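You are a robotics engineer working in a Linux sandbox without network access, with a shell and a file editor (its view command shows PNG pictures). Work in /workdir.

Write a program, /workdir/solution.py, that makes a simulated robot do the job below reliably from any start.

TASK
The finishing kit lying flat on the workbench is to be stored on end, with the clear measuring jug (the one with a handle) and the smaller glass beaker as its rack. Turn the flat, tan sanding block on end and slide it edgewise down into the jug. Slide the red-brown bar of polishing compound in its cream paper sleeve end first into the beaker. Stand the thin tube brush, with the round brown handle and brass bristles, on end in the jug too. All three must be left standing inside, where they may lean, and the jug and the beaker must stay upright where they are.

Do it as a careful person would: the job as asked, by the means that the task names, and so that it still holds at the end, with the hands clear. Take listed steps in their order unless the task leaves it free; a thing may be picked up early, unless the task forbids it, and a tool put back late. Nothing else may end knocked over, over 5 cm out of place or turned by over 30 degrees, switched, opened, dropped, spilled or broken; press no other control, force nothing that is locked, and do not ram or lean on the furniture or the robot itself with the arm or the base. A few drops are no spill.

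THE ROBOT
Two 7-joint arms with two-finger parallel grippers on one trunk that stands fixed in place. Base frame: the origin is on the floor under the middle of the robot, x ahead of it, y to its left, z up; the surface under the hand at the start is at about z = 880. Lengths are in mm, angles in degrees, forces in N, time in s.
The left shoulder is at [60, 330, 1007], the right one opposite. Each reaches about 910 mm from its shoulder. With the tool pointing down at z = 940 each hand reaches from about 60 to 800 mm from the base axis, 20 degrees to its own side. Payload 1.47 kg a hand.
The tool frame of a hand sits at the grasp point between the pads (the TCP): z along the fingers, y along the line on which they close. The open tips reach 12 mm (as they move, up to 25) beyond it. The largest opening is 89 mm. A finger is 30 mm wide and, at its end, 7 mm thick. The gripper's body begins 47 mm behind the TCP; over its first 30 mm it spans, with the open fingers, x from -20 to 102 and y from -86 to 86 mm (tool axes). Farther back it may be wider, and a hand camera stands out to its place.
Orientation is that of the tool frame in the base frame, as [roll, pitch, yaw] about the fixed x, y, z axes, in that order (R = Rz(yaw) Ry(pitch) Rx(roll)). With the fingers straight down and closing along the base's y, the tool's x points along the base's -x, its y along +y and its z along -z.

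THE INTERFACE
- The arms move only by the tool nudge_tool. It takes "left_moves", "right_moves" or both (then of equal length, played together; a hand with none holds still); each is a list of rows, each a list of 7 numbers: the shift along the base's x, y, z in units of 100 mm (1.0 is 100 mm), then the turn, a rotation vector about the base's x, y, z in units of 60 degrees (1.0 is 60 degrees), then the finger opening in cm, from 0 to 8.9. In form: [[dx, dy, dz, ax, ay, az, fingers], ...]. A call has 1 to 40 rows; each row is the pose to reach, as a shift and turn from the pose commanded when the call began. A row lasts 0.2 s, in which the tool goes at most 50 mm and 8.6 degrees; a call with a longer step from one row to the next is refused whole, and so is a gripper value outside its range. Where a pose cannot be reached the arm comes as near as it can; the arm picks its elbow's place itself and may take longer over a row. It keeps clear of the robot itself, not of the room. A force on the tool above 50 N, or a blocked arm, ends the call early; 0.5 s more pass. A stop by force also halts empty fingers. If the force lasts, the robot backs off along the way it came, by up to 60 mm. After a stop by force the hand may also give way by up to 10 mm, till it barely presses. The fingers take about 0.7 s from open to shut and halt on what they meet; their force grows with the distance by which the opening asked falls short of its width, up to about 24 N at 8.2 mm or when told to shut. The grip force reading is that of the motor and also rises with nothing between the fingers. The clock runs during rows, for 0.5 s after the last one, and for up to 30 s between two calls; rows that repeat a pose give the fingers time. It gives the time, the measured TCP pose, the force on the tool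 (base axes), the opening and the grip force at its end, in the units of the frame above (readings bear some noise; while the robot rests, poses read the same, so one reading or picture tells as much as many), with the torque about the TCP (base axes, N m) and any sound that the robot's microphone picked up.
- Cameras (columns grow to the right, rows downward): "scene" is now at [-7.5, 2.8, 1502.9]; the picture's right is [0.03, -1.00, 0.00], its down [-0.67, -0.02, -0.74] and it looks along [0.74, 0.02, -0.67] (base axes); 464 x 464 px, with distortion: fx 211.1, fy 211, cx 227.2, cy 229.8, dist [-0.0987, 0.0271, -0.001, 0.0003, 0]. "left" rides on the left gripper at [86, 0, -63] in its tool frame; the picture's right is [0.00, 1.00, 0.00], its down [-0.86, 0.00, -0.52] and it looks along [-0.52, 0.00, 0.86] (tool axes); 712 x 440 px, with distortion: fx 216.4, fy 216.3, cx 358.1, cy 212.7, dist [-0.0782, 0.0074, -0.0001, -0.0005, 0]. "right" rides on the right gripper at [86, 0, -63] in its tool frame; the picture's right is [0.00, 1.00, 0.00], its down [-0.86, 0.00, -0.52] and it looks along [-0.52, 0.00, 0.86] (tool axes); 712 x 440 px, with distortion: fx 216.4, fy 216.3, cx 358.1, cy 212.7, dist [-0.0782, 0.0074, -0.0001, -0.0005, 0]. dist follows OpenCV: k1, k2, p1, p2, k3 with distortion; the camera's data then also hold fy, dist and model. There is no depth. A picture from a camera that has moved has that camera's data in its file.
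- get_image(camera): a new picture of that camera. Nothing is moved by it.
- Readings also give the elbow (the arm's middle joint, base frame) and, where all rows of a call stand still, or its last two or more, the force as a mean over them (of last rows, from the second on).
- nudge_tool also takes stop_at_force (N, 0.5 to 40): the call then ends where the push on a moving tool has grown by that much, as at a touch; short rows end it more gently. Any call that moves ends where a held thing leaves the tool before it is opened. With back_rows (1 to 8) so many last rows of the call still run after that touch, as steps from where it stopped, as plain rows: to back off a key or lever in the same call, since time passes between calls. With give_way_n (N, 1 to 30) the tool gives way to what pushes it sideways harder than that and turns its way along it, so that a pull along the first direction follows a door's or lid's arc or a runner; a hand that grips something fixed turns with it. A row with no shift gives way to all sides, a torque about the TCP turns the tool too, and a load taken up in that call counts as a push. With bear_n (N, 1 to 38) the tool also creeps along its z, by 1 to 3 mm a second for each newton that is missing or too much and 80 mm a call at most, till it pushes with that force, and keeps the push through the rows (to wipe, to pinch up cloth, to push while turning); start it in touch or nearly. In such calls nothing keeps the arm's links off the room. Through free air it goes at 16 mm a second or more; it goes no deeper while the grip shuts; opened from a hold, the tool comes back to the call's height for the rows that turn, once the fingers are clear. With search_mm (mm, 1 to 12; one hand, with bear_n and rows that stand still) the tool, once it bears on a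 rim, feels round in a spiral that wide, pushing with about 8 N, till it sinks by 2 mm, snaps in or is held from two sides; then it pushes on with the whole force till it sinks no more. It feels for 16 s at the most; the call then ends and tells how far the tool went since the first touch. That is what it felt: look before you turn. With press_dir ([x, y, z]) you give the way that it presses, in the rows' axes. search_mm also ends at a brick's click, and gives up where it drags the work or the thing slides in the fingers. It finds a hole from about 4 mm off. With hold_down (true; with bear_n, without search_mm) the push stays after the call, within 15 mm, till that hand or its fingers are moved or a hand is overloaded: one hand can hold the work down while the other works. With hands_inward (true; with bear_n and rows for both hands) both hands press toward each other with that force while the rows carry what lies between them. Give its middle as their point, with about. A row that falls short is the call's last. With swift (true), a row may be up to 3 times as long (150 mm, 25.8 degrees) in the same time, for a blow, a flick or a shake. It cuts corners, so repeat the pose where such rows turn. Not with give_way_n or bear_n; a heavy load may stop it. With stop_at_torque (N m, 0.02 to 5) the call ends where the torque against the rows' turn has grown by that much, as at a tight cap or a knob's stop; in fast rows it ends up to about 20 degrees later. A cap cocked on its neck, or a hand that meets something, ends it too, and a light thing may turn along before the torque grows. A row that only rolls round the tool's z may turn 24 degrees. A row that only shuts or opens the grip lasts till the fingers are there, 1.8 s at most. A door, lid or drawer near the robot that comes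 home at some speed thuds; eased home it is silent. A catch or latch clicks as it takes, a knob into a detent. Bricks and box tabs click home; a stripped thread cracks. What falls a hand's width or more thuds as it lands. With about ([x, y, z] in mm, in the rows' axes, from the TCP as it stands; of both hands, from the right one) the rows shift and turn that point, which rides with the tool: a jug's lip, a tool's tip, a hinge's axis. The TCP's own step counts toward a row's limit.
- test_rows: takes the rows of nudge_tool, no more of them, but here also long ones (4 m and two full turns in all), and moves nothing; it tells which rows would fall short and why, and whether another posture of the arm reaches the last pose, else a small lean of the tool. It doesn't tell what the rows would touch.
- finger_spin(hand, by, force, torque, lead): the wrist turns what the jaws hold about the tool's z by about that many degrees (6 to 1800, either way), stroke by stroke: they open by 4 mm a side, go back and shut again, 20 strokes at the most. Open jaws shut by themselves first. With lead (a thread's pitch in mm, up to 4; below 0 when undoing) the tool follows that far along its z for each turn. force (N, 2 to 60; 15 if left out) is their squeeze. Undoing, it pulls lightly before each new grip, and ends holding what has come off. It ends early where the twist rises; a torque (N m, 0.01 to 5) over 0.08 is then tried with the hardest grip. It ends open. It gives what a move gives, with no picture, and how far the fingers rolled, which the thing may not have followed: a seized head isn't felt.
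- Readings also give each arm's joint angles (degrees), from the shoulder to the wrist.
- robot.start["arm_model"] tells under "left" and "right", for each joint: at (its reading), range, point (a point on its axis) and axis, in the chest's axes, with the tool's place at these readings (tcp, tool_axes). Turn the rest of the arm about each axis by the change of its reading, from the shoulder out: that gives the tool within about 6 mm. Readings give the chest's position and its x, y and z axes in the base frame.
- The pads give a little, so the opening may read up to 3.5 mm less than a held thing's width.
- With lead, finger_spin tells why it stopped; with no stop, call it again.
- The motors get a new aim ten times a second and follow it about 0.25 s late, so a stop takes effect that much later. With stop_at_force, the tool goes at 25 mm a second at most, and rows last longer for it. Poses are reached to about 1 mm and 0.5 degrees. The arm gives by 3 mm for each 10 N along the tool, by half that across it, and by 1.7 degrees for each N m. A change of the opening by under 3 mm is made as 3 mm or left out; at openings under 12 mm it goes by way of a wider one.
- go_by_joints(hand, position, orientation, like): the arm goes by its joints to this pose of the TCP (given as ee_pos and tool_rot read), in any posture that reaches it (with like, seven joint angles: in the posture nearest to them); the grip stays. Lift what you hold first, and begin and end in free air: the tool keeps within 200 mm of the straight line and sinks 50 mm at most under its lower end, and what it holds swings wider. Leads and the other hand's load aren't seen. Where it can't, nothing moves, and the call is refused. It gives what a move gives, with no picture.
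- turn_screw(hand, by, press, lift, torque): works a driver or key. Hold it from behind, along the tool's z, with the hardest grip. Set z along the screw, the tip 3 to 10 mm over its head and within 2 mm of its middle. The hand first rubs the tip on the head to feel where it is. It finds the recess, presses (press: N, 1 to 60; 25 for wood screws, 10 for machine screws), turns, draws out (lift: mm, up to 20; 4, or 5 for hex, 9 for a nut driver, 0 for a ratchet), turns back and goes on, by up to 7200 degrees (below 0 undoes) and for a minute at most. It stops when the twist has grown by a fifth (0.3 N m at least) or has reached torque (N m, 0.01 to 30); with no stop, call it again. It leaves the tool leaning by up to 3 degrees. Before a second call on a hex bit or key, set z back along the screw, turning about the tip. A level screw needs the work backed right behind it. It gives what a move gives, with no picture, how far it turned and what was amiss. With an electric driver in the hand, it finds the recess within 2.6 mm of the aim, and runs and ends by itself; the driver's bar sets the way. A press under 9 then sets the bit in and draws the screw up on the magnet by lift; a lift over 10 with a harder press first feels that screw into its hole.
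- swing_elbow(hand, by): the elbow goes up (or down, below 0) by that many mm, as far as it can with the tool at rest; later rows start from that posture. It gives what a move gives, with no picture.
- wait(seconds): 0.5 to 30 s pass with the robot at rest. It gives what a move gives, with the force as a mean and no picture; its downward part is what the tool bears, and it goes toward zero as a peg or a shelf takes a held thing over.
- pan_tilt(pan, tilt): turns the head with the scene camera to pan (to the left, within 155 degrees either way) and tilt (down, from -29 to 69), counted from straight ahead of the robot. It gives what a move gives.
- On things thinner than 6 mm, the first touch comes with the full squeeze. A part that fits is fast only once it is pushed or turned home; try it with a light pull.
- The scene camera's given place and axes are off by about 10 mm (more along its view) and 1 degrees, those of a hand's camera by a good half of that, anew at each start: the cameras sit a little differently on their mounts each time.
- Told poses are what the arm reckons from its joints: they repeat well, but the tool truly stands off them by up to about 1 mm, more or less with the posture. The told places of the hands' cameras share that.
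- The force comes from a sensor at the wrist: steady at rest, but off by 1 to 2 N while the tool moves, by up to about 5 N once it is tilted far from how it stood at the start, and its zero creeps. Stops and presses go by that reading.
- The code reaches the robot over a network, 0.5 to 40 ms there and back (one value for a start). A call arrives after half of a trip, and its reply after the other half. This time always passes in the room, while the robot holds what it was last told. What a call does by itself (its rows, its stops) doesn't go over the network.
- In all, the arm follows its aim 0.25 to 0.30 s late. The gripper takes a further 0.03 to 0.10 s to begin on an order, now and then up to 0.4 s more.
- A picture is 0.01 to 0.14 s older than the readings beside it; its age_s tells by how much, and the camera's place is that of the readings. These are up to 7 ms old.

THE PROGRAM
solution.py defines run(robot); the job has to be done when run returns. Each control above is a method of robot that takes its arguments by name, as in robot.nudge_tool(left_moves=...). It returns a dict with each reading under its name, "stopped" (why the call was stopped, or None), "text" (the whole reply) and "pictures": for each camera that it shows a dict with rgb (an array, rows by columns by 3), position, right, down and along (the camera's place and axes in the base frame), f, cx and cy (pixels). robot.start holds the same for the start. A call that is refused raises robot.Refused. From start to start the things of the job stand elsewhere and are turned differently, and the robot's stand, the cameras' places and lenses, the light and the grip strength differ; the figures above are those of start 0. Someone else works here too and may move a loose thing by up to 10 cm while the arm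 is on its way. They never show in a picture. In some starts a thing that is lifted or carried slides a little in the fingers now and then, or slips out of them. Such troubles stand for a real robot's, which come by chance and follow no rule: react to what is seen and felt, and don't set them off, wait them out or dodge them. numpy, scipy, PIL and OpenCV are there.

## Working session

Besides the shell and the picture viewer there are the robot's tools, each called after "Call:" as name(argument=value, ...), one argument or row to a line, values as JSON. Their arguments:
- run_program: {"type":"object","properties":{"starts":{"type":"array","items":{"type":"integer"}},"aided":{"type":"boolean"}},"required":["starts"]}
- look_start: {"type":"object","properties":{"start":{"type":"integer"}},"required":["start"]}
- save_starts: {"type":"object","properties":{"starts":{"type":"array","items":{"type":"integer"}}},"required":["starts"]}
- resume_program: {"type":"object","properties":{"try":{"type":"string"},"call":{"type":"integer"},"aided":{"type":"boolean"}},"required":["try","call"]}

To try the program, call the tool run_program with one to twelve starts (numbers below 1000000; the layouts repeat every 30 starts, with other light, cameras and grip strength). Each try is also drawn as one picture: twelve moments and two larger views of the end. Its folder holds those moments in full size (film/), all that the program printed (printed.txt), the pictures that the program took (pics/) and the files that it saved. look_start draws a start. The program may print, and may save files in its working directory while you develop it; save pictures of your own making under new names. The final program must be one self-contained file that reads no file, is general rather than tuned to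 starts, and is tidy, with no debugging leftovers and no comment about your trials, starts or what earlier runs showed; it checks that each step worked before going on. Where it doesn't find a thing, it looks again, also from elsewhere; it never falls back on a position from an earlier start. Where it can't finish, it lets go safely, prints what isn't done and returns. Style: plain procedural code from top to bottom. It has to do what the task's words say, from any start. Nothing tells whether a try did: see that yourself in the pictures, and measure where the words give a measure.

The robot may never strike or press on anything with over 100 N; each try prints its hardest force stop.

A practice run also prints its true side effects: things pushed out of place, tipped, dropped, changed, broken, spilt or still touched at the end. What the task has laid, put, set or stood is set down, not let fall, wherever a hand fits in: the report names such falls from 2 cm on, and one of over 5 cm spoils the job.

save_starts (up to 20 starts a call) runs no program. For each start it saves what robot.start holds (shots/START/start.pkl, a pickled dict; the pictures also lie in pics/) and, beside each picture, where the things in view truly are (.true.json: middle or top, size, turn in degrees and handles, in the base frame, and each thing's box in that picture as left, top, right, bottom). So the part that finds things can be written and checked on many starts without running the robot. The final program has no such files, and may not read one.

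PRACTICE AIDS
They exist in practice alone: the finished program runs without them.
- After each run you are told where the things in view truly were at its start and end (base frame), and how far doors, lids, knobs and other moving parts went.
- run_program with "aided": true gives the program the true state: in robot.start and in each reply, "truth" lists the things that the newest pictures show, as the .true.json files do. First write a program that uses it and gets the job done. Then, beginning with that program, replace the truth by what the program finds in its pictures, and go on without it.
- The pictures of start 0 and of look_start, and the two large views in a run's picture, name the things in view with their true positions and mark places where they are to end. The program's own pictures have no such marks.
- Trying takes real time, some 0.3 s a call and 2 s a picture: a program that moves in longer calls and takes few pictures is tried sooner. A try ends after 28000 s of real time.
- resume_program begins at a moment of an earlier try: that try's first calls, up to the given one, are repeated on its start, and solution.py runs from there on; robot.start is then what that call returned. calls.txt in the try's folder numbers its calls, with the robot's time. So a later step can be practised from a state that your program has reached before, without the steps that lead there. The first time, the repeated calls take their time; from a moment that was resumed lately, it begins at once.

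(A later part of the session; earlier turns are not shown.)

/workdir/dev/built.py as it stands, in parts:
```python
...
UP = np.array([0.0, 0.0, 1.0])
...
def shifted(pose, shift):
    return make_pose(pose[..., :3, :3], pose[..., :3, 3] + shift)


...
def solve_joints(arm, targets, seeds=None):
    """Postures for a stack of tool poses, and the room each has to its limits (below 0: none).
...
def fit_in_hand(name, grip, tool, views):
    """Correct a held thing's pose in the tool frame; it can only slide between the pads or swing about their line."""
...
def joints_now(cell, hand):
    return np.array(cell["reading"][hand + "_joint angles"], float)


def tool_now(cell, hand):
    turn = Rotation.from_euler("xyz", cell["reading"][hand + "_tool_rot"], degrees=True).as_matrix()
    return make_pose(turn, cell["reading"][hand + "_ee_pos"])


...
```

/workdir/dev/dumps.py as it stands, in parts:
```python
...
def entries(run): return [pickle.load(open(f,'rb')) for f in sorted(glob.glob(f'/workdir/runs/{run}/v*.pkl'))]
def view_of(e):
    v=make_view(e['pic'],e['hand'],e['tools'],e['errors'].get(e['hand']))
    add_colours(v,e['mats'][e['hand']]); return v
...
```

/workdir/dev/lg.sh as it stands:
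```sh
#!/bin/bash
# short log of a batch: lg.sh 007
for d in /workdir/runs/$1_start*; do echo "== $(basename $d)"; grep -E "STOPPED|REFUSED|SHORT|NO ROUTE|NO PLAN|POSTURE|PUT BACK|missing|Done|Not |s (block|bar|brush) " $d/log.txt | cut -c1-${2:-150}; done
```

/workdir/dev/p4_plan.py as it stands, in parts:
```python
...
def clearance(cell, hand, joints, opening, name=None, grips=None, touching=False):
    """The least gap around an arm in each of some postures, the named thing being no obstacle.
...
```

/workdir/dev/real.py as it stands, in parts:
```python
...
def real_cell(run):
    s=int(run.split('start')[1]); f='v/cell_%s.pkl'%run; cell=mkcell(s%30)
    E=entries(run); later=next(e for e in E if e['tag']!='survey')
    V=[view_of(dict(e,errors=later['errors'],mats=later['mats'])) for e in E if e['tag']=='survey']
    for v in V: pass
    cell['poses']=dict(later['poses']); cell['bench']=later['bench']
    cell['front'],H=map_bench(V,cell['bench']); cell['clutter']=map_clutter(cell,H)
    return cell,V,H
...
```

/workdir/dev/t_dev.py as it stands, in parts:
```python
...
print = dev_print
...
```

Call:
run_program(
  starts=[123,125,126,130,134,135,136,137],
)

```text
start 123: the program ran to its end; ended at 325 s after 231 calls; force stops 0; side effects: none; picture: runs/011_start123/film.png
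truly, at the start (base frame, mm): sanding block middle [500.0, -310.0, 895.0], turned 93.0 degrees; jug top [690.0, -150.0, 884.0], turned -90.0 degrees; bar of polishing compound middle [497.0, 18.0, 893.0], turned -138.0 degrees; beaker top [639.0, 307.0, 884.0], turned -54.0 degrees; brass tube brush middle [628.0, 70.0, 887.0], turned -94.0 degrees; measuring jug middle [690.0, -165.0, 952.0], turned -90.0 degrees; bristles of the tube brush middle [621.0, 5.0, 889.0], slid to -0.0 (shut 0.0, open 3.0); lab beaker middle [638.0, 308.0, 927.0], turned -54.0 degrees
truly, at the end (base frame, mm): sanding block middle [691.0, -146.0, 939.0], turned 99.0 degrees; jug top [690.0, -150.0, 884.0], turned -90.0 degrees; bar of polishing compound middle [637.0, 305.0, 944.0], turned 149.0 degrees; beaker top [639.0, 307.0, 884.0], turned -54.0 degrees; brass tube brush middle [699.0, -180.0, 972.0], turned -157.0 degrees; lab beaker middle [638.0, 308.0, 927.0], turned -54.0 degrees; clamp ram middle [790.0, -380.0, 1050.0], slid to 0.0 (shut 0.0, open 32.0); clamp lever middle [810.0, -358.0, 1090.0], turned to 0.0 degrees (shut 0.0, open 90.0); measuring jug middle [690.0, -165.0, 952.0], turned -90.0 degrees; hand pump middle [780.0, -480.0, 1003.0], slid to -0.0 (shut 0.0, open 40.0); sealing pad middle [790.0, -380.0, 983.0], slid to -0.0 (shut 0.0, open 13.0); bristles of the tube brush middle [697.0, -182.0, 907.0], slid to -0.0 (shut 0.0, open 3.0); bristles of the tube brush middle [697.0, -178.0, 907.0], slid to -0.0 (shut 0.0, open 3.0); bristles of the tube brush middle [701.0, -182.0, 906.0], slid to -0.0 (shut 0.0, open 3.0); steel parts tray middle [590.0, -630.0, 891.0], turned -86.0 degrees; vent button middle [770.0, -435.0, 912.0], slid to -0.0 (shut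 0.0, open 4.0)
truly, parts that move: bristles of the tube brush slides from 0 (shut) to 3 (open) mm: -0 at the start, -0 to -0 on the way, -0 at the end; clamp lever turns from 0 (shut) to 90 (open) degrees: 0 at the start, 0 to 0 on the way, 0 at the end; clamp ram slides from 0 (shut) to 32 (open) mm: 0 at the start, 0 to 0 on the way, 0 at the end; sealing pad slides from 0 (shut) to 13 (open) mm: -0 at the start, -0 to -0 on the way, -0 at the end; hand pump slides from 0 (shut) to 40 (open) mm: -0 at the start, -0 to -0 on the way, -0 at the end; vent button slides from 0 (shut) to 4 (open) mm: -0 at the start, -0 to -0 on the way, -0 at the end; cleaner timer turns from 0 (shut) to 270 (open) degrees: 0 at the start, 0 to 0 on the way, 0 at the end; gauge needle turns from 0 (shut) to 275 (open) degrees: -0 at the start, -0 to -0 on the way, -0 at the end

start 125: the program ran to its end; ended at 333 s after 231 calls; force stops 0; side effects: none; picture: runs/011_start125/film.png
truly, at the start (base frame, mm): sanding block middle [525.0, -81.0, 895.0], turned 85.0 degrees; bar of polishing compound middle [600.0, 432.0, 893.0], turned 59.0 degrees; beaker top [688.0, 310.0, 884.0], turned -97.0 degrees; brass tube brush middle [584.0, 16.0, 887.0], turned 10.0 degrees; measuring jug middle [690.0, -115.0, 952.0], turned -90.0 degrees
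truly, at the end (base frame, mm): sanding block middle [690.0, -99.0, 939.0], turned 102.0 degrees; jug top [690.0, -100.0, 884.0], turned -90.0 degrees; bar of polishing compound middle [687.0, 310.0, 944.0], turned 91.0 degrees; beaker top [688.0, 310.0, 884.0], turned -97.0 degrees; brass tube brush middle [707.0, -128.0, 972.0], turned -41.0 degrees; lab beaker middle [688.0, 312.0, 927.0], turned -97.0 degrees; clamp ram middle [790.0, -330.0, 1050.0], slid to 0.0 (shut 0.0, open 32.0); clamp lever middle [810.0, -308.0, 1090.0], turned to 0.0 degrees (shut 0.0, open 90.0); hand pump middle [780.0, -430.0, 1003.0], slid to -0.0 (shut 0.0, open 40.0); steel parts tray middle [590.0, -580.0, 891.0], turned -86.0 degrees; sealing pad middle [790.0, -330.0, 983.0], slid to -0.0 (shut 0.0, open 13.0); measuring jug middle [690.0, -115.0, 952.0], turned -90.0 degrees; vent button middle [770.0, -385.0, 912.0], slid to -0.0 (shut 0.0, open 4.0); lid of the wax tin middle [730.0, -520.0, 900.0], turned -90.0 degrees; tin of wax middle [730.0, -520.0, 891.0], turned -90.0 degrees; bristles of the tube brush middle [704.0, -128.0, 906.0], slid to -0.0 (shut 0.0, open 3.0)
truly, parts that move: clamp lever turns from 0 (shut) to 90 (open) degrees: 0 at the start, 0 to 0 on the way, 0 at the end; clamp ram slides from 0 (shut) to 32 (open) mm: 0 at the start, 0 to 0 on the way, 0 at the end; sealing pad slides from 0 (shut) to 13 (open) mm: -0 at the start, -0 to -0 on the way, -0 at the end; hand pump slides from 0 (shut) to 40 (open) mm: -0 at the start, -0 to -0 on the way, -0 at the end; bristles of the tube brush slides from 0 (shut) to 3 (open) mm: -0 at the start, -0 to -0 on the way, -0 at the end; vent button slides from 0 (shut) to 4 (open) mm: -0 at the start, -0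 to -0 on the way, -0 at the end; gauge needle turns from 0 (shut) to 275 (open) degrees: -0 at the start, -0 to -0 on the way, -0 at the end; cleaner timer turns from 0 (shut) to 270 (open) degrees: 0 at the start, 0 to 0 on the way, 0 at the end

start 126: the program ran to its end; ended at 325 s after 229 calls; force stops 0; side effects: none; picture: runs/011_start126/film.png
truly, at the start (base frame, mm): sanding block middle [543.0, 4.0, 895.0], turned -87.0 degrees; jug top [690.0, -100.0, 884.0], turned -90.0 degrees; bar of polishing compound middle [543.0, 214.0, 893.0], turned 93.0 degrees; beaker top [674.0, 302.0, 884.0], turned -112.0 degrees; brass tube brush middle [686.0, 38.0, 887.0], turned 19.0 degrees; measuring jug middle [690.0, -115.0, 952.0], turned -90.0 degrees; lab beaker middle [675.0, 304.0, 927.0], turned -112.0 degrees
truly, at the end (base frame, mm): sanding block middle [690.0, -100.0, 939.0], turned -111.0 degrees; jug top [690.0, -100.0, 884.0], turned -90.0 degrees; bar of polishing compound middle [674.0, 301.0, 944.0], turned 67.0 degrees; beaker top [674.0, 302.0, 884.0], turned -112.0 degrees; brass tube brush middle [679.0, -71.0, 972.0], turned -70.0 degrees; lab beaker middle [675.0, 304.0, 927.0], turned -112.0 degrees; clamp ram middle [790.0, -330.0, 1050.0], slid to 0.0 (shut 0.0, open 32.0); clamp lever middle [810.0, -308.0, 1090.0], turned to 0.0 degrees (shut 0.0, open 90.0); steel parts tray middle [590.0, -580.0, 891.0], turned -86.0 degrees; hand pump middle [780.0, -430.0, 1003.0], slid to -0.0 (shut 0.0, open 40.0); sealing pad middle [790.0, -330.0, 983.0], slid to -0.0 (shut 0.0, open 13.0); measuring jug middle [690.0, -115.0, 952.0], turned -90.0 degrees; vent button middle [770.0, -385.0, 912.0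], slid to -0.0 (shut 0.0, open 4.0); lid of the wax tin middle [730.0, -520.0, 900.0], turned -90.0 degrees; tin of wax middle [730.0, -520.0, 891.0], turned -90.0 degrees; threaded pipe nipple middle [738.0, 197.0, 886.0], turned -77.0 degrees
truly, parts that move: clamp ram slides from 0 (shut) to 32 (open) mm: 0 at the start, 0 to 0 on the way, 0 at the end; clamp lever turns from 0 (shut) to 90 (open) degrees: 0 at the start, 0 to 0 on the way, 0 at the end; sealing pad slides from 0 (shut) to 13 (open) mm: -0 at the start, -0 to -0 on the way, -0 at the end; hand pump slides from 0 (shut) to 40 (open) mm: -0 at the start, -0 to -0 on the way, -0 at the end; bristles of the tube brush slides from 0 (shut) to 3 (open) mm: -0 at the start, -0 to -0 on the way, -0 at the end; vent button slides from 0 (shut) to 4 (open) mm: -0 at the start, -0 to -0 on the way, -0 at the end; gauge needle turns from 0 (shut) to 275 (open) degrees: -0 at the start, -0 to -0 on the way, -0 at the end

start 130: the program ran to its end; ended at 366 s after 254 calls; force stops 0; side effects: none; picture: runs/011_start130/film.png
truly, at the start (base frame, mm): sanding block middle [459.0, -45.0, 895.0], turned -60.0 degrees; jug top [640.0, -150.0, 884.0], turned -90.0 degrees; bar of polishing compound middle [445.0, 301.0, 893.0], turned 131.0 degrees; beaker top [622.0, 252.0, 884.0], turned 112.0 degrees; brass tube brush middle [495.0, 47.0, 887.0], turned 5.0 degrees; lab beaker middle [623.0, 250.0, 927.0], turned 112.0 degrees; measuring jug middle [640.0, -165.0, 952.0], turned -90.0 degrees; bristles of the tube brush middle [560.0, 50.0, 889.0], slid to -0.0 (shut 0.0, open 3.0); bristles of the tube brush middle [560.0, 55.0, 889.0], slid to -0.0 (shut 0.0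, open 3.0); bristles of the tube brush middle [560.0, 55.0, 885.0], slid to -0.0 (shut 0.0, open 3.0); threaded pipe nipple middle [688.0, 147.0, 886.0], turned -77.0 degrees; threaded pipe nipple middle [693.0, 135.0, 886.0], turned -77.0 degrees; threaded pipe nipple middle [699.0, 124.0, 886.0], turned -77.0 degrees; threaded pipe nipple middle [702.0, 110.0, 886.0], turned -81.0 degrees; threaded pipe nipple middle [729.0, 164.0, 886.0], turned -73.0 degrees; threaded pipe nipple middle [703.0, 97.0, 886.0], turned -81.0 degrees
truly, at the end (base frame, mm): sanding block middle [640.0, -150.0, 939.0], turned -79.0 degrees; jug top [640.0, -150.0, 884.0], turned -90.0 degrees; bar of polishing compound middle [620.0, 251.0, 944.0], turned -85.0 degrees; beaker top [622.0, 252.0, 884.0], turned 112.0 degrees; brass tube brush middle [656.0, -178.0, 972.0], turned -137.0 degrees; lab beaker middle [623.0, 250.0, 927.0], turned 112.0 degrees; clamp ram middle [740.0, -380.0, 1050.0], slid to 0.0 (shut 0.0, open 32.0); clamp lever middle [760.0, -358.0, 1090.0], turned to 0.0 degrees (shut 0.0, open 90.0); sealing pad middle [740.0, -380.0, 983.0], slid to -0.0 (shut 0.0, open 13.0); hand pump middle [730.0, -480.0, 1003.0], slid to -0.0 (shut 0.0, open 40.0); measuring jug middle [640.0, -165.0, 952.0], turned -90.0 degrees; bristles of the tube brush middle [656.0, -181.0, 906.0], slid to -0.0 (shut 0.0, open 3.0); vent button middle [720.0, -435.0, 912.0], slid to -0.0 (shut 0.0, open 4.0); steel parts tray middle [540.0, -630.0, 891.0], turned -86.0 degrees; lid of the wax tin middle [680.0, -570.0, 900.0], turned -90.0 degrees; gauge needle middle [798.0, -458.0, 983.0], turned to -0.0 degrees (shut 0.0, open 275.0)
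truly, parts that move: bristles of the tube brush slides from 0 (shut) to 3 (open) mm: -0 at the start, -0 to -0 on the way, -0 at the end; clamp lever turns from 0 (shut) to 90 (open) degrees: 0 at the start, 0 to 0 on the way, 0 at the end; clamp ram slides from 0 (shut) to 32 (open) mm: 0 at the start, 0 to 0 on the way, 0 at the end; sealing pad slides from 0 (shut) to 13 (open) mm: -0 at the start, -0 to -0 on the way, -0 at the end; hand pump slides from 0 (shut) to 40 (open) mm: -0 at the start, -0 to -0 on the way, -0 at the end; vent button slides from 0 (shut) to 4 (open) mm: -0 at the start, -0 to -0 on the way, -0 at the end; cleaner timer turns from 0 (shut) to 270 (open) degrees: 0 at the start, 0 to 0 on the way, 0 at the end; gauge needle turns from 0 (shut) to 275 (open) degrees: -0 at the start, -0 to -0 on the way, -0 at the end

start 134: the program ran to its end; ended at 363 s after 258 calls; force stops 0; side effects: none; picture: runs/011_start134/film.png
truly, at the start (base frame, mm): sanding block middle [530.0, -287.0, 895.0], turned 15.0 degrees; jug top [690.0, -100.0, 884.0], turned -90.0 degrees; bar of polishing compound middle [491.0, 116.0, 893.0], turned -99.0 degrees; beaker top [697.0, 288.0, 884.0], turned 19.0 degrees; brass tube brush middle [632.0, 125.0, 887.0], turned -82.0 degrees; measuring jug middle [690.0, -115.0, 952.0], turned -90.0 degrees; lab beaker middle [695.0, 287.0, 927.0], turned 19.0 degrees
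truly, at the end (base frame, mm): sanding block middle [690.0, -100.0, 939.0], turned 65.0 degrees; jug top [690.0, -100.0, 884.0], turned -90.0 degrees; bar of polishing compound middle [697.0, 288.0, 944.0], turned -166.0 degrees; beaker top [697.0, 288.0, 884.0], turned 19.0 degrees; brass tube brush middle [674.0, -74.0, 972.0], turned -135.0 degrees; lab beaker middle [695.0, 287.0, 927.0], turned 19.0 degrees; clamp ram middle [790.0, -330.0, 1050.0], slid to 0.0 (shut 0.0, open 32.0); clamp lever middle [810.0, -308.0, 1090.0], turned to 0.0 degrees (shut 0.0, open 90.0); steel parts tray middle [590.0, -580.0, 891.0], turned -86.0 degrees; hand pump middle [780.0, -430.0, 1003.0], slid to -0.0 (shut 0.0, open 40.0); sealing pad middle [790.0, -330.0, 983.0], slid to -0.0 (shut 0.0, open 13.0); measuring jug middle [690.0, -115.0, 952.0], turned -90.0 degrees; vent button middle [770.0, -385.0, 912.0], slid to -0.0 (shut 0.0, open 4.0); lid of the wax tin middle [730.0, -520.0, 900.0], turned -90.0 degrees; tin of wax middle [730.0, -520.0, 891.0], turned -90.0 degrees; threaded pipe nipple middle [738.0, 197.0, 886.0], turned -77.0 degrees
truly, parts that move: bristles of the tube brush slides from 0 (shut) to 3 (open) mm: -0 at the start, -0 to -0 on the way, -0 at the end; clamp ram slides from 0 (shut) to 32 (open) mm: 0 at the start, 0 to 0 on the way, 0 at the end; clamp lever turns from 0 (shut) to 90 (open) degrees: 0 at the start, 0 to 0 on the way, 0 at the end; sealing pad slides from 0 (shut) to 13 (open) mm: -0 at the start, -0 to -0 on the way, -0 at the end; hand pump slides from 0 (shut) to 40 (open) mm: -0 at the start, -0 to -0 on the way, -0 at the end; vent button slides from 0 (shut) to 4 (open) mm: -0 at the start, -0 to -0 on the way, -0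 at the end; gauge needle turns from 0 (shut) to 275 (open) degrees: -0 at the start, -0 to -0 on the way, -0 at the end; brass wire wheel turns from 0 (shut) to 360 (open) degrees: 0 at the start, 0 to 0 on the way, 0 at the end

start 135: the program ran to its end; ended at 328 s after 233 calls; force stops 0; side effects: none; picture: runs/011_start135/film.png
truly, at the start (base frame, mm): sanding block middle [466.0, -153.0, 895.0], turned 124.0 degrees; jug top [640.0, -150.0, 884.0], turned -90.0 degrees; bar of polishing compound middle [461.0, 393.0, 893.0], turned -137.0 degrees; beaker top [600.0, 298.0, 884.0], turned 93.0 degrees; brass tube brush middle [625.0, 116.0, 887.0], turned 85.0 degrees; measuring jug middle [640.0, -165.0, 952.0], turned -90.0 degrees; lab beaker middle [600.0, 296.0, 927.0], turned 93.0 degrees; bristles of the tube brush middle [629.0, 182.0, 889.0], slid to -0.0 (shut 0.0, open 3.0); bristles of the tube brush middle [633.0, 182.0, 889.0], slid to -0.0 (shut 0.0, open 3.0); threaded pipe nipple middle [712.0, 59.0, 886.0], turned -79.0 degrees; threaded pipe nipple middle [720.0, 48.0, 886.0], turned -80.0 degrees; threaded pipe nipple middle [710.0, 72.0, 886.0], turned -80.0 degrees; short burner tube middle [752.0, -91.0, 886.0], turned 82.0 degrees
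truly, at the end (base frame, mm): sanding block middle [640.0, -151.0, 939.0], turned -112.0 degrees; jug top [640.0, -150.0, 884.0], turned -90.0 degrees; bar of polishing compound middle [602.0, 298.0, 944.0], turned -72.0 degrees; beaker top [600.0, 298.0, 884.0], turned 93.0 degrees; brass tube brush middle [626.0, -125.0, 972.0], turned -27.0 degrees; lab beaker middle [600.0, 296.0, 927.0], turned 93.0 degrees; clamp ram middle [740.0, -380.0, 1050.0], slid to 0.0 (shut 0.0, open 32.0); clamp lever middle [760.0, -358.0, 1090.0], turned to 0.0 degrees (shut 0.0, open 90.0); sealing pad middle [740.0, -380.0, 983.0], slid to -0.0 (shut 0.0, open 13.0); hand pump middle [730.0, -480.0, 1003.0], slid to -0.0 (shut 0.0, open 40.0); measuring jug middle [640.0, -165.0, 952.0], turned -90.0 degrees; vent button middle [720.0, -435.0, 912.0], slid to -0.0 (shut 0.0, open 4.0); bristles of the tube brush middle [624.0, -123.0, 906.0], slid to -0.0 (shut 0.0, open 3.0); bristles of the tube brush middle [628.0, -123.0, 906.0], slid to -0.0 (shut 0.0, open 3.0); steel parts tray middle [540.0, -630.0, 891.0], turned -86.0 degrees; lid of the wax tin middle [680.0, -570.0, 900.0], turned -90.0 degrees
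truly, parts that move: bristles of the tube brush slides from 0 (shut) to 3 (open) mm: -0 at the start, -0 to -0 on the way, -0 at the end; clamp lever turns from 0 (shut) to 90 (open) degrees: 0 at the start, 0 to 0 on the way, 0 at the end; clamp ram slides from 0 (shut) to 32 (open) mm: 0 at the start, 0 to 0 on the way, 0 at the end; sealing pad slides from 0 (shut) to 13 (open) mm: -0 at the start, -0 to -0 on the way, -0 at the end; hand pump slides from 0 (shut) to 40 (open) mm: -0 at the start, -0 to -0 on the way, -0 at the end; vent button slides from 0 (shut) to 4 (open) mm: -0 at the start, -0 to -0 on the way, -0 at the end; cleaner timer turns from 0 (shut) to 270 (open) degrees: 0 at the start, 0 to 0 on the way, 0 at the end; gauge needle turns from 0 (shut) to 275 (open) degrees: -0 at the start, -0 to -0 on the way, -0 at the end

start 136: the program ran to its end; ended at 718 s after 487 calls; force stops 0; side effects: none; picture: runs/011_start136/film.png
truly, at the start (base frame, mm): sanding block middle [567.0, -141.0, 895.0], turned 115.0 degrees; jug top [730.0, -186.0, 884.0], turned 98.0 degrees; bar of polishing compound middle [545.0, 225.0, 893.0], turned -32.0 degrees; beaker top [721.0, 119.0, 884.0], turned -4.0 degrees; brass tube brush middle [561.0, 115.0, 887.0], turned 153.0 degrees; bristles of the tube brush middle [502.0, 143.0, 889.0], slid to -0.0 (shut 0.0, open 3.0); bristles of the tube brush middle [503.0, 147.0, 889.0], slid to -0.0 (shut 0.0, open 3.0); bristles of the tube brush middle [502.0, 143.0, 885.0], slid to -0.0 (shut 0.0, open 3.0); measuring jug middle [728.0, -172.0, 952.0], turned 98.0 degrees
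truly, at the end (base frame, mm): sanding block middle [730.0, -187.0, 939.0], turned -78.0 degrees; jug top [730.0, -186.0, 884.0], turned 98.0 degrees; bar of polishing compound middle [725.0, 117.0, 944.0], turned -143.0 degrees; beaker top [721.0, 119.0, 884.0], turned -4.0 degrees; brass tube brush middle [720.0, -155.0, 972.0], turned -169.0 degrees; measuring jug middle [728.0, -172.0, 952.0], turned 98.0 degrees; steel parts tray middle [640.0, -580.0, 891.0], turned -86.0 degrees; clamp ram middle [840.0, -330.0, 1050.0], slid to 0.0 (shut 0.0, open 32.0); hand pump middle [830.0, -430.0, 1003.0], slid to -0.0 (shut 0.0, open 40.0); bristles of the tube brush middle [718.0, -158.0, 907.0], slid to -0.0 (shut 0.0, open 3.0); clamp lever middle [860.0, -308.0, 1090.0], turned to 0.0 degrees (shut 0.0, open 90.0); bristles of the tube brush middle [717.0, -154.0, 907.0], slid to -0.0 (shut 0.0, open 3.0); bristles of the tube brush middle [721.0, -153.0, 906.0], slid to -0.0 (shut 0.0, open 3.0)
truly, parts that move: bristles of the tube brush slides from 0 (shut) to 3 (open) mm: -0 at the start, -0 to -0 on the way, -0 at the end; clamp lever turns from 0 (shut) to 90 (open) degrees: 0 at the start, 0 to 0 on the way, 0 at the end; sealing pad slides from 0 (shut) to 13 (open) mm: -0 at the start, -0 to -0 on the way, -0 at the end; clamp ram slides from 0 (shut) to 32 (open) mm: 0 at the start, 0 to 0 on the way, 0 at the end; hand pump slides from 0 (shut) to 40 (open) mm: -0 at the start, -0 to -0 on the way, -0 at the end; vent button slides from 0 (shut) to 4 (open) mm: -0 at the start, -0 to -0 on the way, -0 at the end; gauge needle turns from 0 (shut) to 275 (open) degrees: -0 at the start, -0 to -0 on the way, -0 at the end; brass wire wheel turns from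 0 (shut) to 360 (open) degrees: 0 at the start, 0 to 0 on the way, 0 at the end

start 137: the program ran to its end; ended at 434 s after 303 calls; force stops 0; side effects: none; picture: runs/011_start137/film.png
truly, at the start (base frame, mm): sanding block middle [580.0, -292.0, 895.0], turned 150.0 degrees; jug top [740.0, -150.0, 884.0], turned -90.0 degrees; bar of polishing compound middle [654.0, 208.0, 893.0], turned -94.0 degrees; beaker top [740.0, 200.0, 884.0], turned -90.0 degrees; brass tube brush middle [585.0, 69.0, 887.0], turned 154.0 degrees; bristles of the tube brush middle [525.0, 96.0, 889.0], slid to -0.0 (shut 0.0, open 3.0); bristles of the tube brush middle [527.0, 100.0, 889.0], slid to -0.0 (shut 0.0, open 3.0); bristles of the tube brush middle [525.0, 96.0, 885.0], slid to -0.0 (shut 0.0, open 3.0); steel parts tray middle [640.0, -630.0, 891.0], turned -86.0 degrees; wire brush middle [570.0, -880.0, 900.0], turned -84.0 degrees
truly, at the end (base frame, mm): sanding block middle [742.0, -149.0, 939.0], turned 78.0 degrees; jug top [740.0, -150.0, 884.0], turned -90.0 degrees; bar of polishing compound middle [739.0, 200.0, 944.0], turned 99.0 degrees; beaker top [740.0, 200.0, 884.0], turned -90.0 degrees; brass tube brush middle [729.0, -120.0, 972.0], turned -118.0 degrees; lab beaker middle [740.0, 202.0, 927.0], turned -90.0 degrees; clamp ram middle [840.0, -380.0, 1050.0], slid to 0.0 (shut 0.0, open 32.0); measuring jug middle [740.0, -165.0, 952.0], turned -90.0 degrees; clamp lever middle [860.0, -358.0, 1090.0], turned to 0.0 degrees (shut 0.0, open 90.0); steel parts tray middle [640.0, -630.0, 891.0], turned -86.0 degrees; hand pump middle [830.0, -480.0, 1003.0], slid to -0.0 (shut 0.0, open 40.0)
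truly, parts that move: bristles of the tube brush slides from 0 (shut) to 3 (open) mm: -0 at the start, -0 to -0 on the way, -0 at the end; hand pump slides from 0 (shut) to 40 (open) mm: -0 at the start, -0 to -0 on the way, -0 at the end; clamp ram slides from 0 (shut) to 32 (open) mm: 0 at the start, 0 to 0 on the way, 0 at the end; clamp lever turns from 0 (shut) to 90 (open) degrees: 0 at the start, 0 to 0 on the way, 0 at the end; sealing pad slides from 0 (shut) to 13 (open) mm: -0 at the start, -0 to -0 on the way, -0 at the end; vent button slides from 0 (shut) to 4 (open) mm: -0 at the start, -0 to -0 on the way, -0 at the end; gauge needle turns from 0 (shut) to 275 (open) degrees: -0 at the start, -0 to -0 on the way, -0 at the end; cleaner timer turns from 0 (shut) to 270 (open) degrees: 0 at the start, 0 to 0 on the way, 0 at the end
```

```bash
cd /workdir && dev/lg.sh 011 110; echo; cut -c1-130 runs/011_start136/log.txt | grep -v "^     \(jug\|beaker\)" | grep -v "look " | head -110
```

```text
== 011_start123
20s block right stage 4.5 50 -40 [ 500. -307.] [ 628. -350.] [-35.  -0.  13.]
94s block right store 3.8 20 20 [ 628. -350.] [ 689. -150.] [-62.  -4.   0.]
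165s bar left store 3.8 0 90 [498.  20.] [639. 309.] [-54.   0.  14.]
246s brush left store 4.2 10 -80 [628.  71.] [ 698. -180.] [-83.  -0.  22.]
Done: all three things stand in their vessels.
== 011_start125
18s block right stage 4.7 -20 70 [526. -82.] [ 628. -300.] [-31.   0.  12.]
92s block right store 3.9 20 20 [ 628. -300.] [ 690. -101.] [-62.   4.  -0.]
162s bar left store 3.8 10 -80 [601. 431.] [688. 310.] [-58.  -0.  16.]
245s brush right store 2.3 0 -90 [585.  15.] [ 707. -129.] [-78.  -0.  19.]
Done: all three things stand in their vessels.
== 011_start126
20s block right stage 5.2 0 90 [543.   3.] [ 628. -300.] [-38.   0.   8.]
99s block right store 4.3 20 20 [ 628. -300.] [ 690. -101.] [-62.  -4.   0.]
170s bar left store 3.8 10 -80 [543. 212.] [673. 301.] [-58.  -0.  16.]
246s brush left store 3.5 0 90 [687.  38.] [679. -71.] [-78.   0.  19.]
Done: all three things stand in their vessels.
== 011_start130
18s block right stage 3.8 -10 80 [460. -46.] [ 574. -350.] [-28.   0.  11.]
66s block right stage 3.8 0 90 [460. -46.] [ 574. -350.] [-38.   0.   8.]
142s block right store 3.1 10 10 [ 574. -350.] [ 640. -152.] [-61.   2.  -0.]
216s bar left store 3.8 10 -80 [447. 300.] [623. 251.] [-58.  -0.  16.]
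287s brush right store 2.5 0 -90 [496.  47.] [ 657. -179.] [-78.  -0.  19.]
Done: all three things stand in their vessels.
== 011_start134
20s block right stage 4.8 0 90 [ 531. -287.] [ 628. -300.] [-38.   0.   8.]
67s block right stage 4.5 40 -50 [ 609. -264.] [ 628. -360.] [-35.  -0.  13.]
133s block right store 4.0 20 20 [ 628. -360.] [ 691. -101.] [-62.   4.  -0.]
204s bar left store 3.7 0 90 [492. 116.] [698. 288.] [-54.   0.  14.]
283s brush left store 2.5 0 -90 [633. 124.] [674. -75.] [-78.  -0.  19.]
Done: all three things stand in their vessels.
== 011_start135
20s block right stage 3.6 0 90 [ 467. -154.] [ 574. -350.] [-38.   0.   8.]
95s block right store 3.2 10 10 [ 574. -350.] [ 641. -151.] [-61.   2.  -0.]
169s bar left store 3.5 0 90 [461. 392.] [600. 297.] [-54.   0.  14.]
252s brush left store 3.0 0 -90 [625. 118.] [ 624. -124.] [-78.  -0.  19.]
Done: all three things stand in their vessels.
== 011_start136
19s block right stage 5.5 0 90 [ 567. -142.] [ 676. -340.] [-38.   0.   8.]
96s block right store 4.8 20 20 [ 676. -340.] [ 730. -187.] [-62.  -4.   0.]
   STOPPED nudge_tool stopped in row 5 (right hand): the held thing left the tool; the commanded pose is now t
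130s block right stage 5.0 -10 80 [ 722. -410.] [ 676. -340.] [-29.  11.  -0.]
180s block right stage 5.1 -20 70 [ 722. -410.] [ 676. -340.] [-33.  11.  -0.]
257s block right store 4.4 20 20 [ 676. -340.] [ 730. -187.] [-62.   4.  -0.]
   PUT BACK block
325s block right store 4.8 20 20 [677.  -9.] [ 730. -187.] [-62.  -4.   0.]
   PUT BACK block
403s block right store 5.0 30 30 [676. -11.] [ 730. -187.] [-63.  -6.   0.]
490s bar left store 4.7 10 -80 [544. 225.] [720. 119.] [-58.  -0.  16.]
   STOPPED nudge_tool stopped in row 5 (left hand): the held thing left the tool; the commanded pose is now th
540s bar left store 5.4 10 -80 [553. 222.] [720. 119.] [-58.  -0.  16.]
628s brush left store 4.0 0 90 [562. 115.] [ 719. -157.] [-78.   0.  19.]
Done: all three things stand in their vessels.
== 011_start137
24s block right stage 6.0 -10 80 [ 581. -292.] [ 676. -350.] [-41.   0.  11.]
96s block right store 5.4 30 30 [ 676. -350.] [ 741. -151.] [-63.  -6.   0.]
163s bar left store 4.0 -10 80 [655. 208.] [740. 199.] [-58.   0.  16.]
203s bar left stage 4.2 0 90 [679. 113.] [676. 330.] [-30.   0. -14.]
279s bar left store 2.9 20 20 [676. 330.] [740. 199.] [-56.  -4.   0.]
349s brush left store 3.1 0 90 [586.  69.] [ 729. -121.] [-78.   0.  19.]
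Done: all three things stand in their vessels.

calibration 1892 0.51 [ 5.7  1.1  8.7  0.2 -0.4 -0.1  2.2  4.7 -3.  -0.6  0.4 -0.6 -0.3]
     block inside 0.00 bench [0.63, 0.26, 0.25]
     bar inside 0.00 bench [0.61, 0.36, 0.33]
     brush inside 0.00 bench [0.51, 0.37, 0.33]
19s survey {'jug': 'standing', 'beaker': 'standing', 'block': 'loose', 'bar': 'loose', 'brush': 'loose'}
19s block right stage 5.5 0 90 [ 567. -142.] [ 676. -340.] [-38.   0.   8.]
   again block 0.64 2.1 0.36
   feel 69.5 of 70.0 False
   again block 0.39 1.0 0.34
   grip 62.1 21.5 [-0.5  0.2  0.9]
   in hand 0.55 [-2.1  0.   4.1] 3.7
   feel 68.5 of 84.0 True
96s block right store 4.8 20 20 [ 676. -340.] [ 730. -187.] [-62.  -4.   0.]
   again block 0.58 1.5 0.29
   feel 69.7 of 70.0 False
   again block 0.5 0.7 0.22
   grip 30.1 22.2 [ 0.1  1.1 -0.1]
   STOPPED nudge_tool stopped in row 5 (right hand): the held thing left the tool; the commanded pose is now the measured one
     block inside 0.00 bench [0.61, 0.32, 0.32]
     bar inside 0.00 bench [0.6, 0.33, 0.32]
     brush inside 0.00 bench [0.51, 0.36, 0.33]
130s survey {'jug': 'standing', 'beaker': 'standing', 'block': 'loose', 'bar': 'loose', 'brush': 'loose'}
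130s block right stage 5.0 -10 80 [ 722. -410.] [ 676. -340.] [-29.  11.  -0.]
   again block 0.61 2.6 0.3
   feel 70.4 of 70.0 False
   again block 0.0 1.1 0.28
     block inside 0.00 bench [0.59, 0.36, 0.33]
     bar inside 0.00 bench [0.61, 0.33, 0.32]
     brush inside 0.00 bench [0.5, 0.36]
180s survey {'jug': 'standing', 'beaker': 'standing', 'block': 'loose', 'bar': 'loose', 'brush': 'loose'}
180s block right stage 5.1 -20 70 [ 722. -410.] [ 676. -340.] [-33.  11.  -0.]
   again block 0.63 2.5 0.27
   feel 70.3 of 70.0 False
   again block 0.39 0.8 0.17
   grip 30.1 22.3 [-0.1 -0.7 -0.2]
   in hand 0.47 [-0.4  0.5  0. ] -2.7
   feel 68.9 of 84.0 True
257s block right store 4.4 20 20 [ 676. -340.] [ 730. -187.] [-62.   4.  -0.]
   again block 0.54 2.7 0.26
   feel 69.7 of 70.0 False
   again block 0.37 2.2 0.24
   grip 30.4 21.7 [-0.3 -0.  -0.3]
   in hand 0.47 [-5.  -1.6  0. ] -1.2
   rack 0.51 [-0.5  0.9  0. ]
   PUT BACK block
   feel 69.6 of 84.0 True
     block inside 0.00 bench [0.62, 0.3, 0.29]
     bar inside 0.00 bench [0.61, 0.33, 0.32]
     brush inside 0.00 bench [0.5, 0.34]
325s survey {'jug': 'standing', 'beaker': 'standing', 'block': 'loose', 'bar': 'loose', 'brush': 'loose'}
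325s block right store 4.8 20 20 [677.  -9.] [ 730. -187.] [-62.  -4.   0.]
   again block 0.59 2.8 0.29
   feel 69.8 of 70.0 False
   again block 0.54 0.5 0.51
   grip 30.1 21.9 [ 0.4 -0.2  0.3]
   in hand 0.48 [-3.8  1.8 -0. ] -1.4
   rack 0.51 [-0.4  0.7  0. ]
   PUT BACK block
   feel 69.4 of 84.0 True
     block inside 0.00 bench [0.63, 0.32, 0.29]
     bar inside 0.00 bench [0.61, 0.33, 0.33]
     brush inside 0.00 bench [0.5, 0.36, 0.27]
403s survey {'jug': 'standing', 'beaker': 'standing', 'block': 'loose', 'bar': 'loose', 'brush': 'loose'}
403s block right store 5.0 30 30 [676. -11.] [ 730. -187.] [-63.  -6.   0.]
   again block 0.55 5.7 0.3
   feel 70.2 of 70.0 False
   again block 0.55 2.5 0.17
   grip 30.1 21.8 [ 0.5 -0.4  0.5]
   in hand 0.42 [-16.8   3.2  -0. ] -2.3
   rack 0.46 [-0.7  0.9  0. ]
   in hand 0.46 [-16.8   2.6   0. ] -1.8
   rack 0.43 [-0.5  0.7  0. ]
   feel 157.9 of 171.0 True
     block inside 0.22 bench [0.37, 0.31, 0.31]
     bar inside 0.00 bench [0.6, 0.32, 0.32]
     brush inside 0.00 bench [0.51, 0.37]
490s survey {'jug': 'standing', 'beaker': 'standing', 'block': 'stored', 'bar': 'loose', 'brush': 'loose'}
490s bar left store 4.7 10 -80 [544. 225.] [720. 119.] [-58.  -0.  16.]
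   again bar 0.5 1.9 0.31
   feel 69.7 of 70.0 False
   again bar 0.54 1.8 0.31
   grip 35.8 21.5 [ 0.2 -0.1  0.3]
   STOPPED nudge_tool stopped in row 5 (left hand): the held thing left the tool; the commanded pose is now the measured one
     block inside 0.20 bench [0.32, 0.29, 0.29]
     bar inside 0.01 bench [0.61, 0.61, 0.43]
     brush inside 0.00 bench [0.51, 0.36]
540s survey {'jug': 'standing', 'beaker': 'standing', 'block': 'stored', 'bar': 'loose', 'brush': 'loose'}
540s bar left store 5.4 10 -80 [553. 222.] [720. 119.] [-58.  -0.  16.]
   again bar 0.51 1.3 0.33
   feel 70.9 of 70.0 False
   again bar 0.55 1.4 0.31
   grip 35.8 21.8 [-0.4 -0.3  0.7]
   in hand 0.45 [ 4.8 -0.  -0.7] 1.6
   rack 0.37 [ 5.5 -3.6 -0. ]
   feel 101.4 of 121.0 True
     block inside 0.24 bench [0.32, 0.32, 0.29]
     bar inside 0.33 bench [0.35, 0.19, 0.19]
     brush inside 0.00 bench [0.5, 0.36]
628s survey {'jug': 'standing', 'beaker': 'standing', 'block': 'stored', 'bar': 'stored', 'brush': 'loose'}
628s brush left store 4.0 0 90 [562. 115.] [ 719. -157.] [-78.   0.  19.]
   again brush 0.5 5.1 0.38
   feel 73.3 of 79.0 True
   again brush 0.49 3.3 0.36
   grip 14.1 22.1 [ 0.3 -0.  -0.9]
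   in hand 0.55 [2.5 0.  0. ] -0.0
   rack 0.49 [ 2.1 -0.5 -0. ]
   feel 158.0 of 171.0 True
     block inside 0.26 bench [0.32, 0.31, 0.29]
     bar inside 0.33 bench [0.36, 0.26, 0.26]
     brush inside 0.35 bench [0.26]
```

View /workdir/runs/011_start136/film.png

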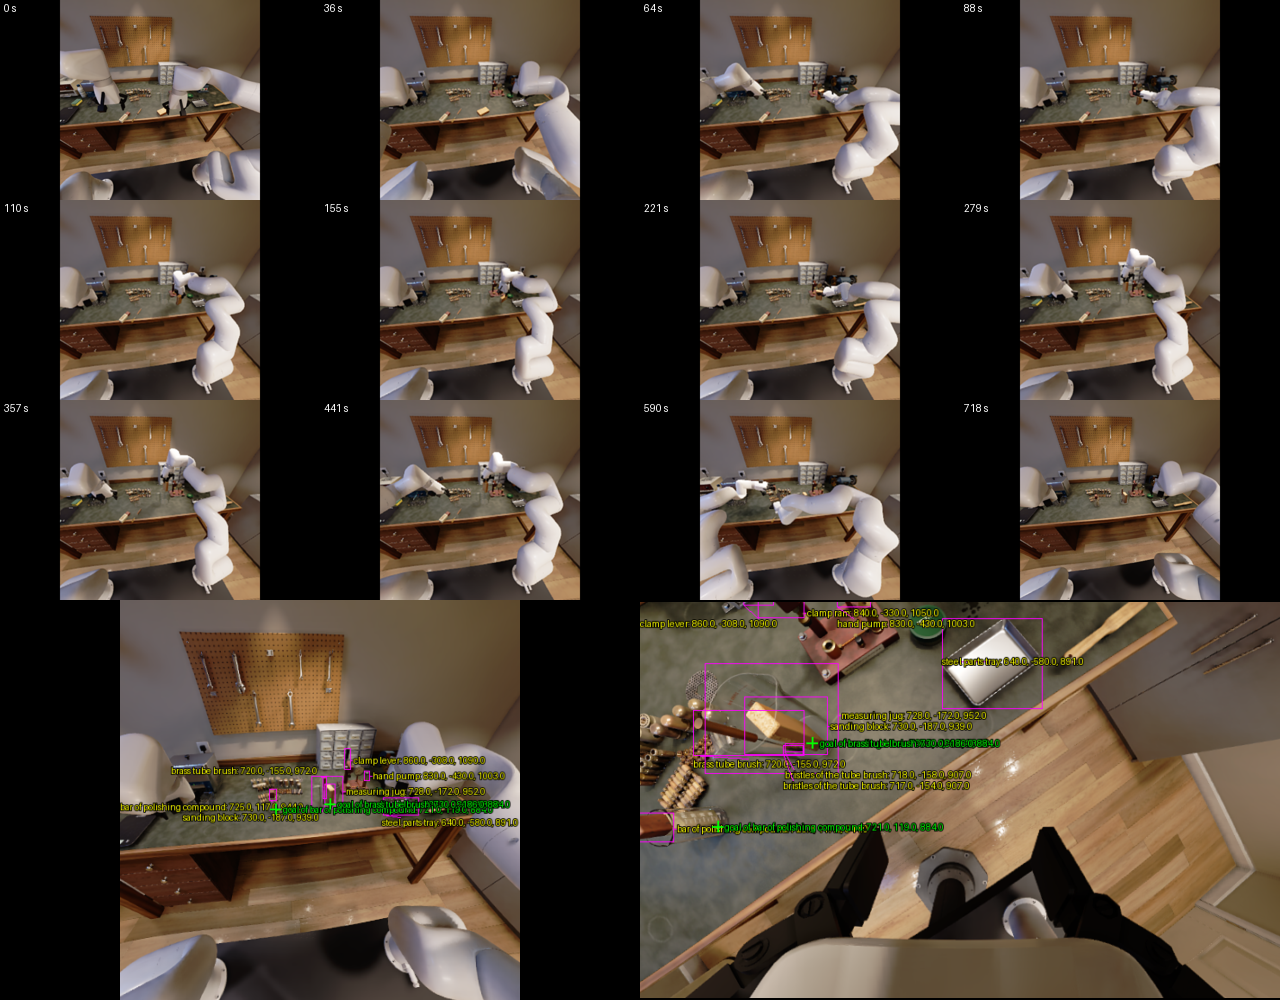

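```bash
cd /workdir/dev && cat real.py dumps.py | head -70; grep -h "^   rack" ../runs/01[01]_*/log.txt | python -c "
import sys,re,numpy as np
r=[[float(x) for x in re.findall(r'-?\d+\.?\d*',l)] for l in sys.stdin]
r=np.array(r); d=np.hypot(r[:,1],r[:,2]); print(len(r),np.percentile(d,[50,75,90,100]).round(1)); print(r[d>3])"
```

```text
from tplan import *
from dumps import entries,view_of,draw
warnings.filterwarnings("ignore")
def real_cell(run):
    s=int(run.split('start')[1]); f='v/cell_%s.pkl'%run; cell=mkcell(s%30)
    E=entries(run); later=next(e for e in E if e['tag']!='survey')
    V=[view_of(dict(e,errors=later['errors'],mats=later['mats'])) for e in E if e['tag']=='survey']
    for v in V: pass
    cell['poses']=dict(later['poses']); cell['bench']=later['bench']
    cell['front'],H=map_bench(V,cell['bench']); cell['clutter']=map_clutter(cell,H)
    return cell,V,H
def map_image(cell,H,V):
    im=cv2.applyColorMap(np.uint8(H*.9),cv2.COLORMAP_JET)[...,::-1]; C=cell['clutter'][...,2]<=0; im[~C]=im[~C]//3
    pts=level_grid(MAP_AREA,1.5,cell['bench']+5); L=[]
    for v in V:
        px=project(v,pts); L.append(np.where(sample(v['sight'],px)[...,None]>.9,sample(v['rgb'],px),np.nan))
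    top=np.nan_to_num(np.nanmedian(L,0))*1.3
    im=cv2.resize(im,top.shape[1::-1],interpolation=cv2.INTER_NEAREST)
    return [i[::-1,::-1][:360,100:-100] for i in (im,top)]
from data import *
def entries(run): return [pickle.load(open(f,'rb')) for f in sorted(glob.glob(f'/workdir/runs/{run}/v*.pkl'))]
def view_of(e):
    v=make_view(e['pic'],e['hand'],e['tools'],e['errors'].get(e['hand']))
    add_colours(v,e['mats'][e['hand']]); return v
def groups(run,tag):
    E=[e for e in entries(run) if e['tag']==tag]; out=[]
    for e in E:
        if out and abs(out[-1][-1]['time']-e['time'])<1e-6: out[-1].append(e)
        else: out.append([e])
    return out
def tr(G):
    T={}
    for e in G:
        for t in e['truth'] or []: T.setdefault(t['name'],t)
    return T
def draw(v,items):
    im=np.clip(v['rgb'],0,255).astype(np.uint8).copy()
    for n,P,c in items:
        p,_=outline(n,P,v)
        for x,y in project(v,carry_points(P,p)): cv2.circle(im,(int(round(x)),int(round(y))),0,c,-1)
    return im
50 [1.1 1.9 2.4 6.6]
[[ 0.53 -3.    0.6   0.  ]
 [ 0.5  -1.8  -3.8   0.  ]
 [ 0.56 -1.1  -3.5   0.  ]
 [ 0.37  5.5  -3.6  -0.  ]]
```

```bash
cd /workdir/dev && cat > t136.py <<'E'
from real import *
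run='011_start136'
cell,V,H=real_cell(run)
E=entries(run)
hov=[e for e in E if e['tag']=='hover' and e['name']=='block' and e['move']['stores']]
seen=set()
for e in hov:
    if e['hand']==e['move']['hand']: continue
    k=round(e['time'])
    cell['reading']=e['reading']; cell['poses']=dict(e['poses']); mv=dict(e['move'])
    v=view_of(e); tool=tool_now(cell,'right')
    g,s=fit_in_hand('block',mv['grip'],tool,[v])
    arm=cell['arms']['right']
    for nm,grip in (('plan',mv['grip']),('seen',g)):
        j=None; out=[]
        for h in (157,8,20,157/3,157*2/3):
            t=shifted(mv['goal']@np.linalg.inv(grip),UP*h)[None]
            j,room=solve_joints(arm,t,j)
            gap=clearance(cell,'right',j,38,'block',grip[None],touching=True)
            out.append((round(h),round(room[0],1),round(float(gap[0]),1)))
        print(k,nm,out, j.round()[0])
    print(joints_now(cell,'right'))
E
python t136.py 2>&1 | sed 's/np.float64//g' | head -20
```

```text
284 plan [(157, (13.1), 25.0), (8, (48.9), 13.8), (20, (47.2), 14.6), (52, (42.1), 16.8), (105, (31.0), 20.2)] [11. 27.  0. 64.  1. 69. -3.]
284 seen [(157, (2.0), 25.0), (8, (45.7), 13.8), (20, (43.9), 14.6), (52, (38.3), 16.8), (105, (26.0), 20.2)] [12. 30.  0. 59.  1. 72. -3.]
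[12.  33.1 -0.9 46.1  1.9 80.9 -3.5]
363 plan [(157, (13.2), 25.0), (8, (48.9), 13.8), (20, (47.2), 14.6), (52, (42.1), 16.8), (105, (31.1), 20.2)] [12. 27.  0. 64.  1. 69. -3.]
363 seen [(157, (1.9), 25.0), (8, (45.5), 13.8), (20, (43.8), 14.6), (52, (38.2), 16.8), (105, (26.0), 20.2)] [12. 30.  0. 59.  1. 73. -3.]
[11.8 32.6 -0.1 46.9  1.  80.5 -3.4]
445 plan [(157, (39.3), 25.0), (8, (63.0), 10.1), (20, (61.8), 14.6), (52, (57.9), 16.8), (105, (49.9), 20.2)] [11. 18.  0. 83.  2. 49. -4.]
445 seen [(157, (28.9), 25.0), (8, (57.4), 13.8), (20, (55.9), 14.6), (52, (51.4), 16.8), (105, (42.0), 20.2)] [11. 21.  0. 75.  2. 57. -4.]
[12.3 19.2 -1.  72.5  2.7 58.2 -4.6]
449 plan [(157, (39.3), 25.0), (8, (63.0), 10.1), (20, (61.8), 14.6), (52, (57.9), 16.8), (105, (49.9), 20.2)] [11. 18.  0. 83.  2. 49. -4.]
449 seen [(157, (29.8), 25.0), (8, (58.0), 13.8), (20, (56.5), 14.6), (52, (52.0), 16.8), (105, (42.7), 20.2)] [11. 20.  0. 76.  2. 56. -4.]
[12.3 19.2 -1.  72.7  2.7 58.1 -4.5]
```

```bash
cd /workdir && for s in 130 134 137; do grep -B1 -A6 -E "^(18|20|163)s (block|bar) " runs/011_start$s/log.txt | grep -v "^     " | cut -c1-110 | head -8; done; echo; python - <<'E'
import glob,re,numpy as np
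pre={};btw={}
for f in sorted(glob.glob('/workdir/runs/01[01]_*/log.txt')):
    L=open(f).read().splitlines()
    for i,l in enumerate(L):
        if l.startswith('   again'):
            _,n,s,d,e=l.split()
            (btw if L[i-1].startswith('   feel') and L[i-2].startswith('   again') else pre).setdefault(n,[]).append((float(s),float(d),float(e),f[14:26]))
for nm,D,th in (('pre',pre,.4),('btw',btw,.2)):
    for n,v in D.items():
        print(nm,n,len(v),np.percentile([x[0] for x in v],[5,25,50]).round(2),[x for x in v if x[0]<max(th,.85*x[2])+.05 or x[1]>7])
E
```

```text
18s survey {'jug': 'standing', 'beaker': 'standing', 'block': 'loose', 'bar': 'loose', 'brush': 'loose'}
18s block right stage 3.8 -10 80 [460. -46.] [ 574. -350.] [-28.   0.  11.]
   again block 0.57 0.6 0.25
   feel 70.9 of 70.0 False
   again block 0.34 3.4 0.58
20s survey {'jug': 'standing', 'beaker': 'standing', 'block': 'loose', 'bar': 'loose', 'brush': 'loose'}
20s block right stage 4.8 0 90 [ 531. -287.] [ 628. -300.] [-38.   0.   8.]
   again block 0.58 1.9 0.09
   feel 70.0 of 70.0 False
   again block 0.0 13.3 0.5
163s survey {'jug': 'standing', 'beaker': 'standing', 'block': 'stored', 'bar': 'loose', 'brush': 'loose'}
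163s bar left store 4.0 -10 80 [655. 208.] [740. 199.] [-58.   0.  16.]
   again bar 0.69 2.0 0.32
   feel 49.7 of 70.0 True

pre block 50 [0.48 0.55 0.6 ] [(0.05, 11.9, 0.55, '010_start94/')]
pre bar 42 [0.51 0.62 0.66] [(0.17, 17.6, 0.41, '010_start111')]
pre brush 15 [0.51 0.55 0.57] []
btw block 49 [0.12 0.4  0.48] [(0.0, 2.3, 0.5, '010_start94/'), (0.4, 2.0, 0.44, '010_start98/'), (0.34, 3.4, 0.58, '011_start130'), (0.0, 13.3, 0.5, '011_start134'), (0.0, 1.1, 0.28, '011_start136')]
btw bar 40 [0.48 0.55 0.57] []
btw brush 15 [0.48 0.53 0.59] []
```

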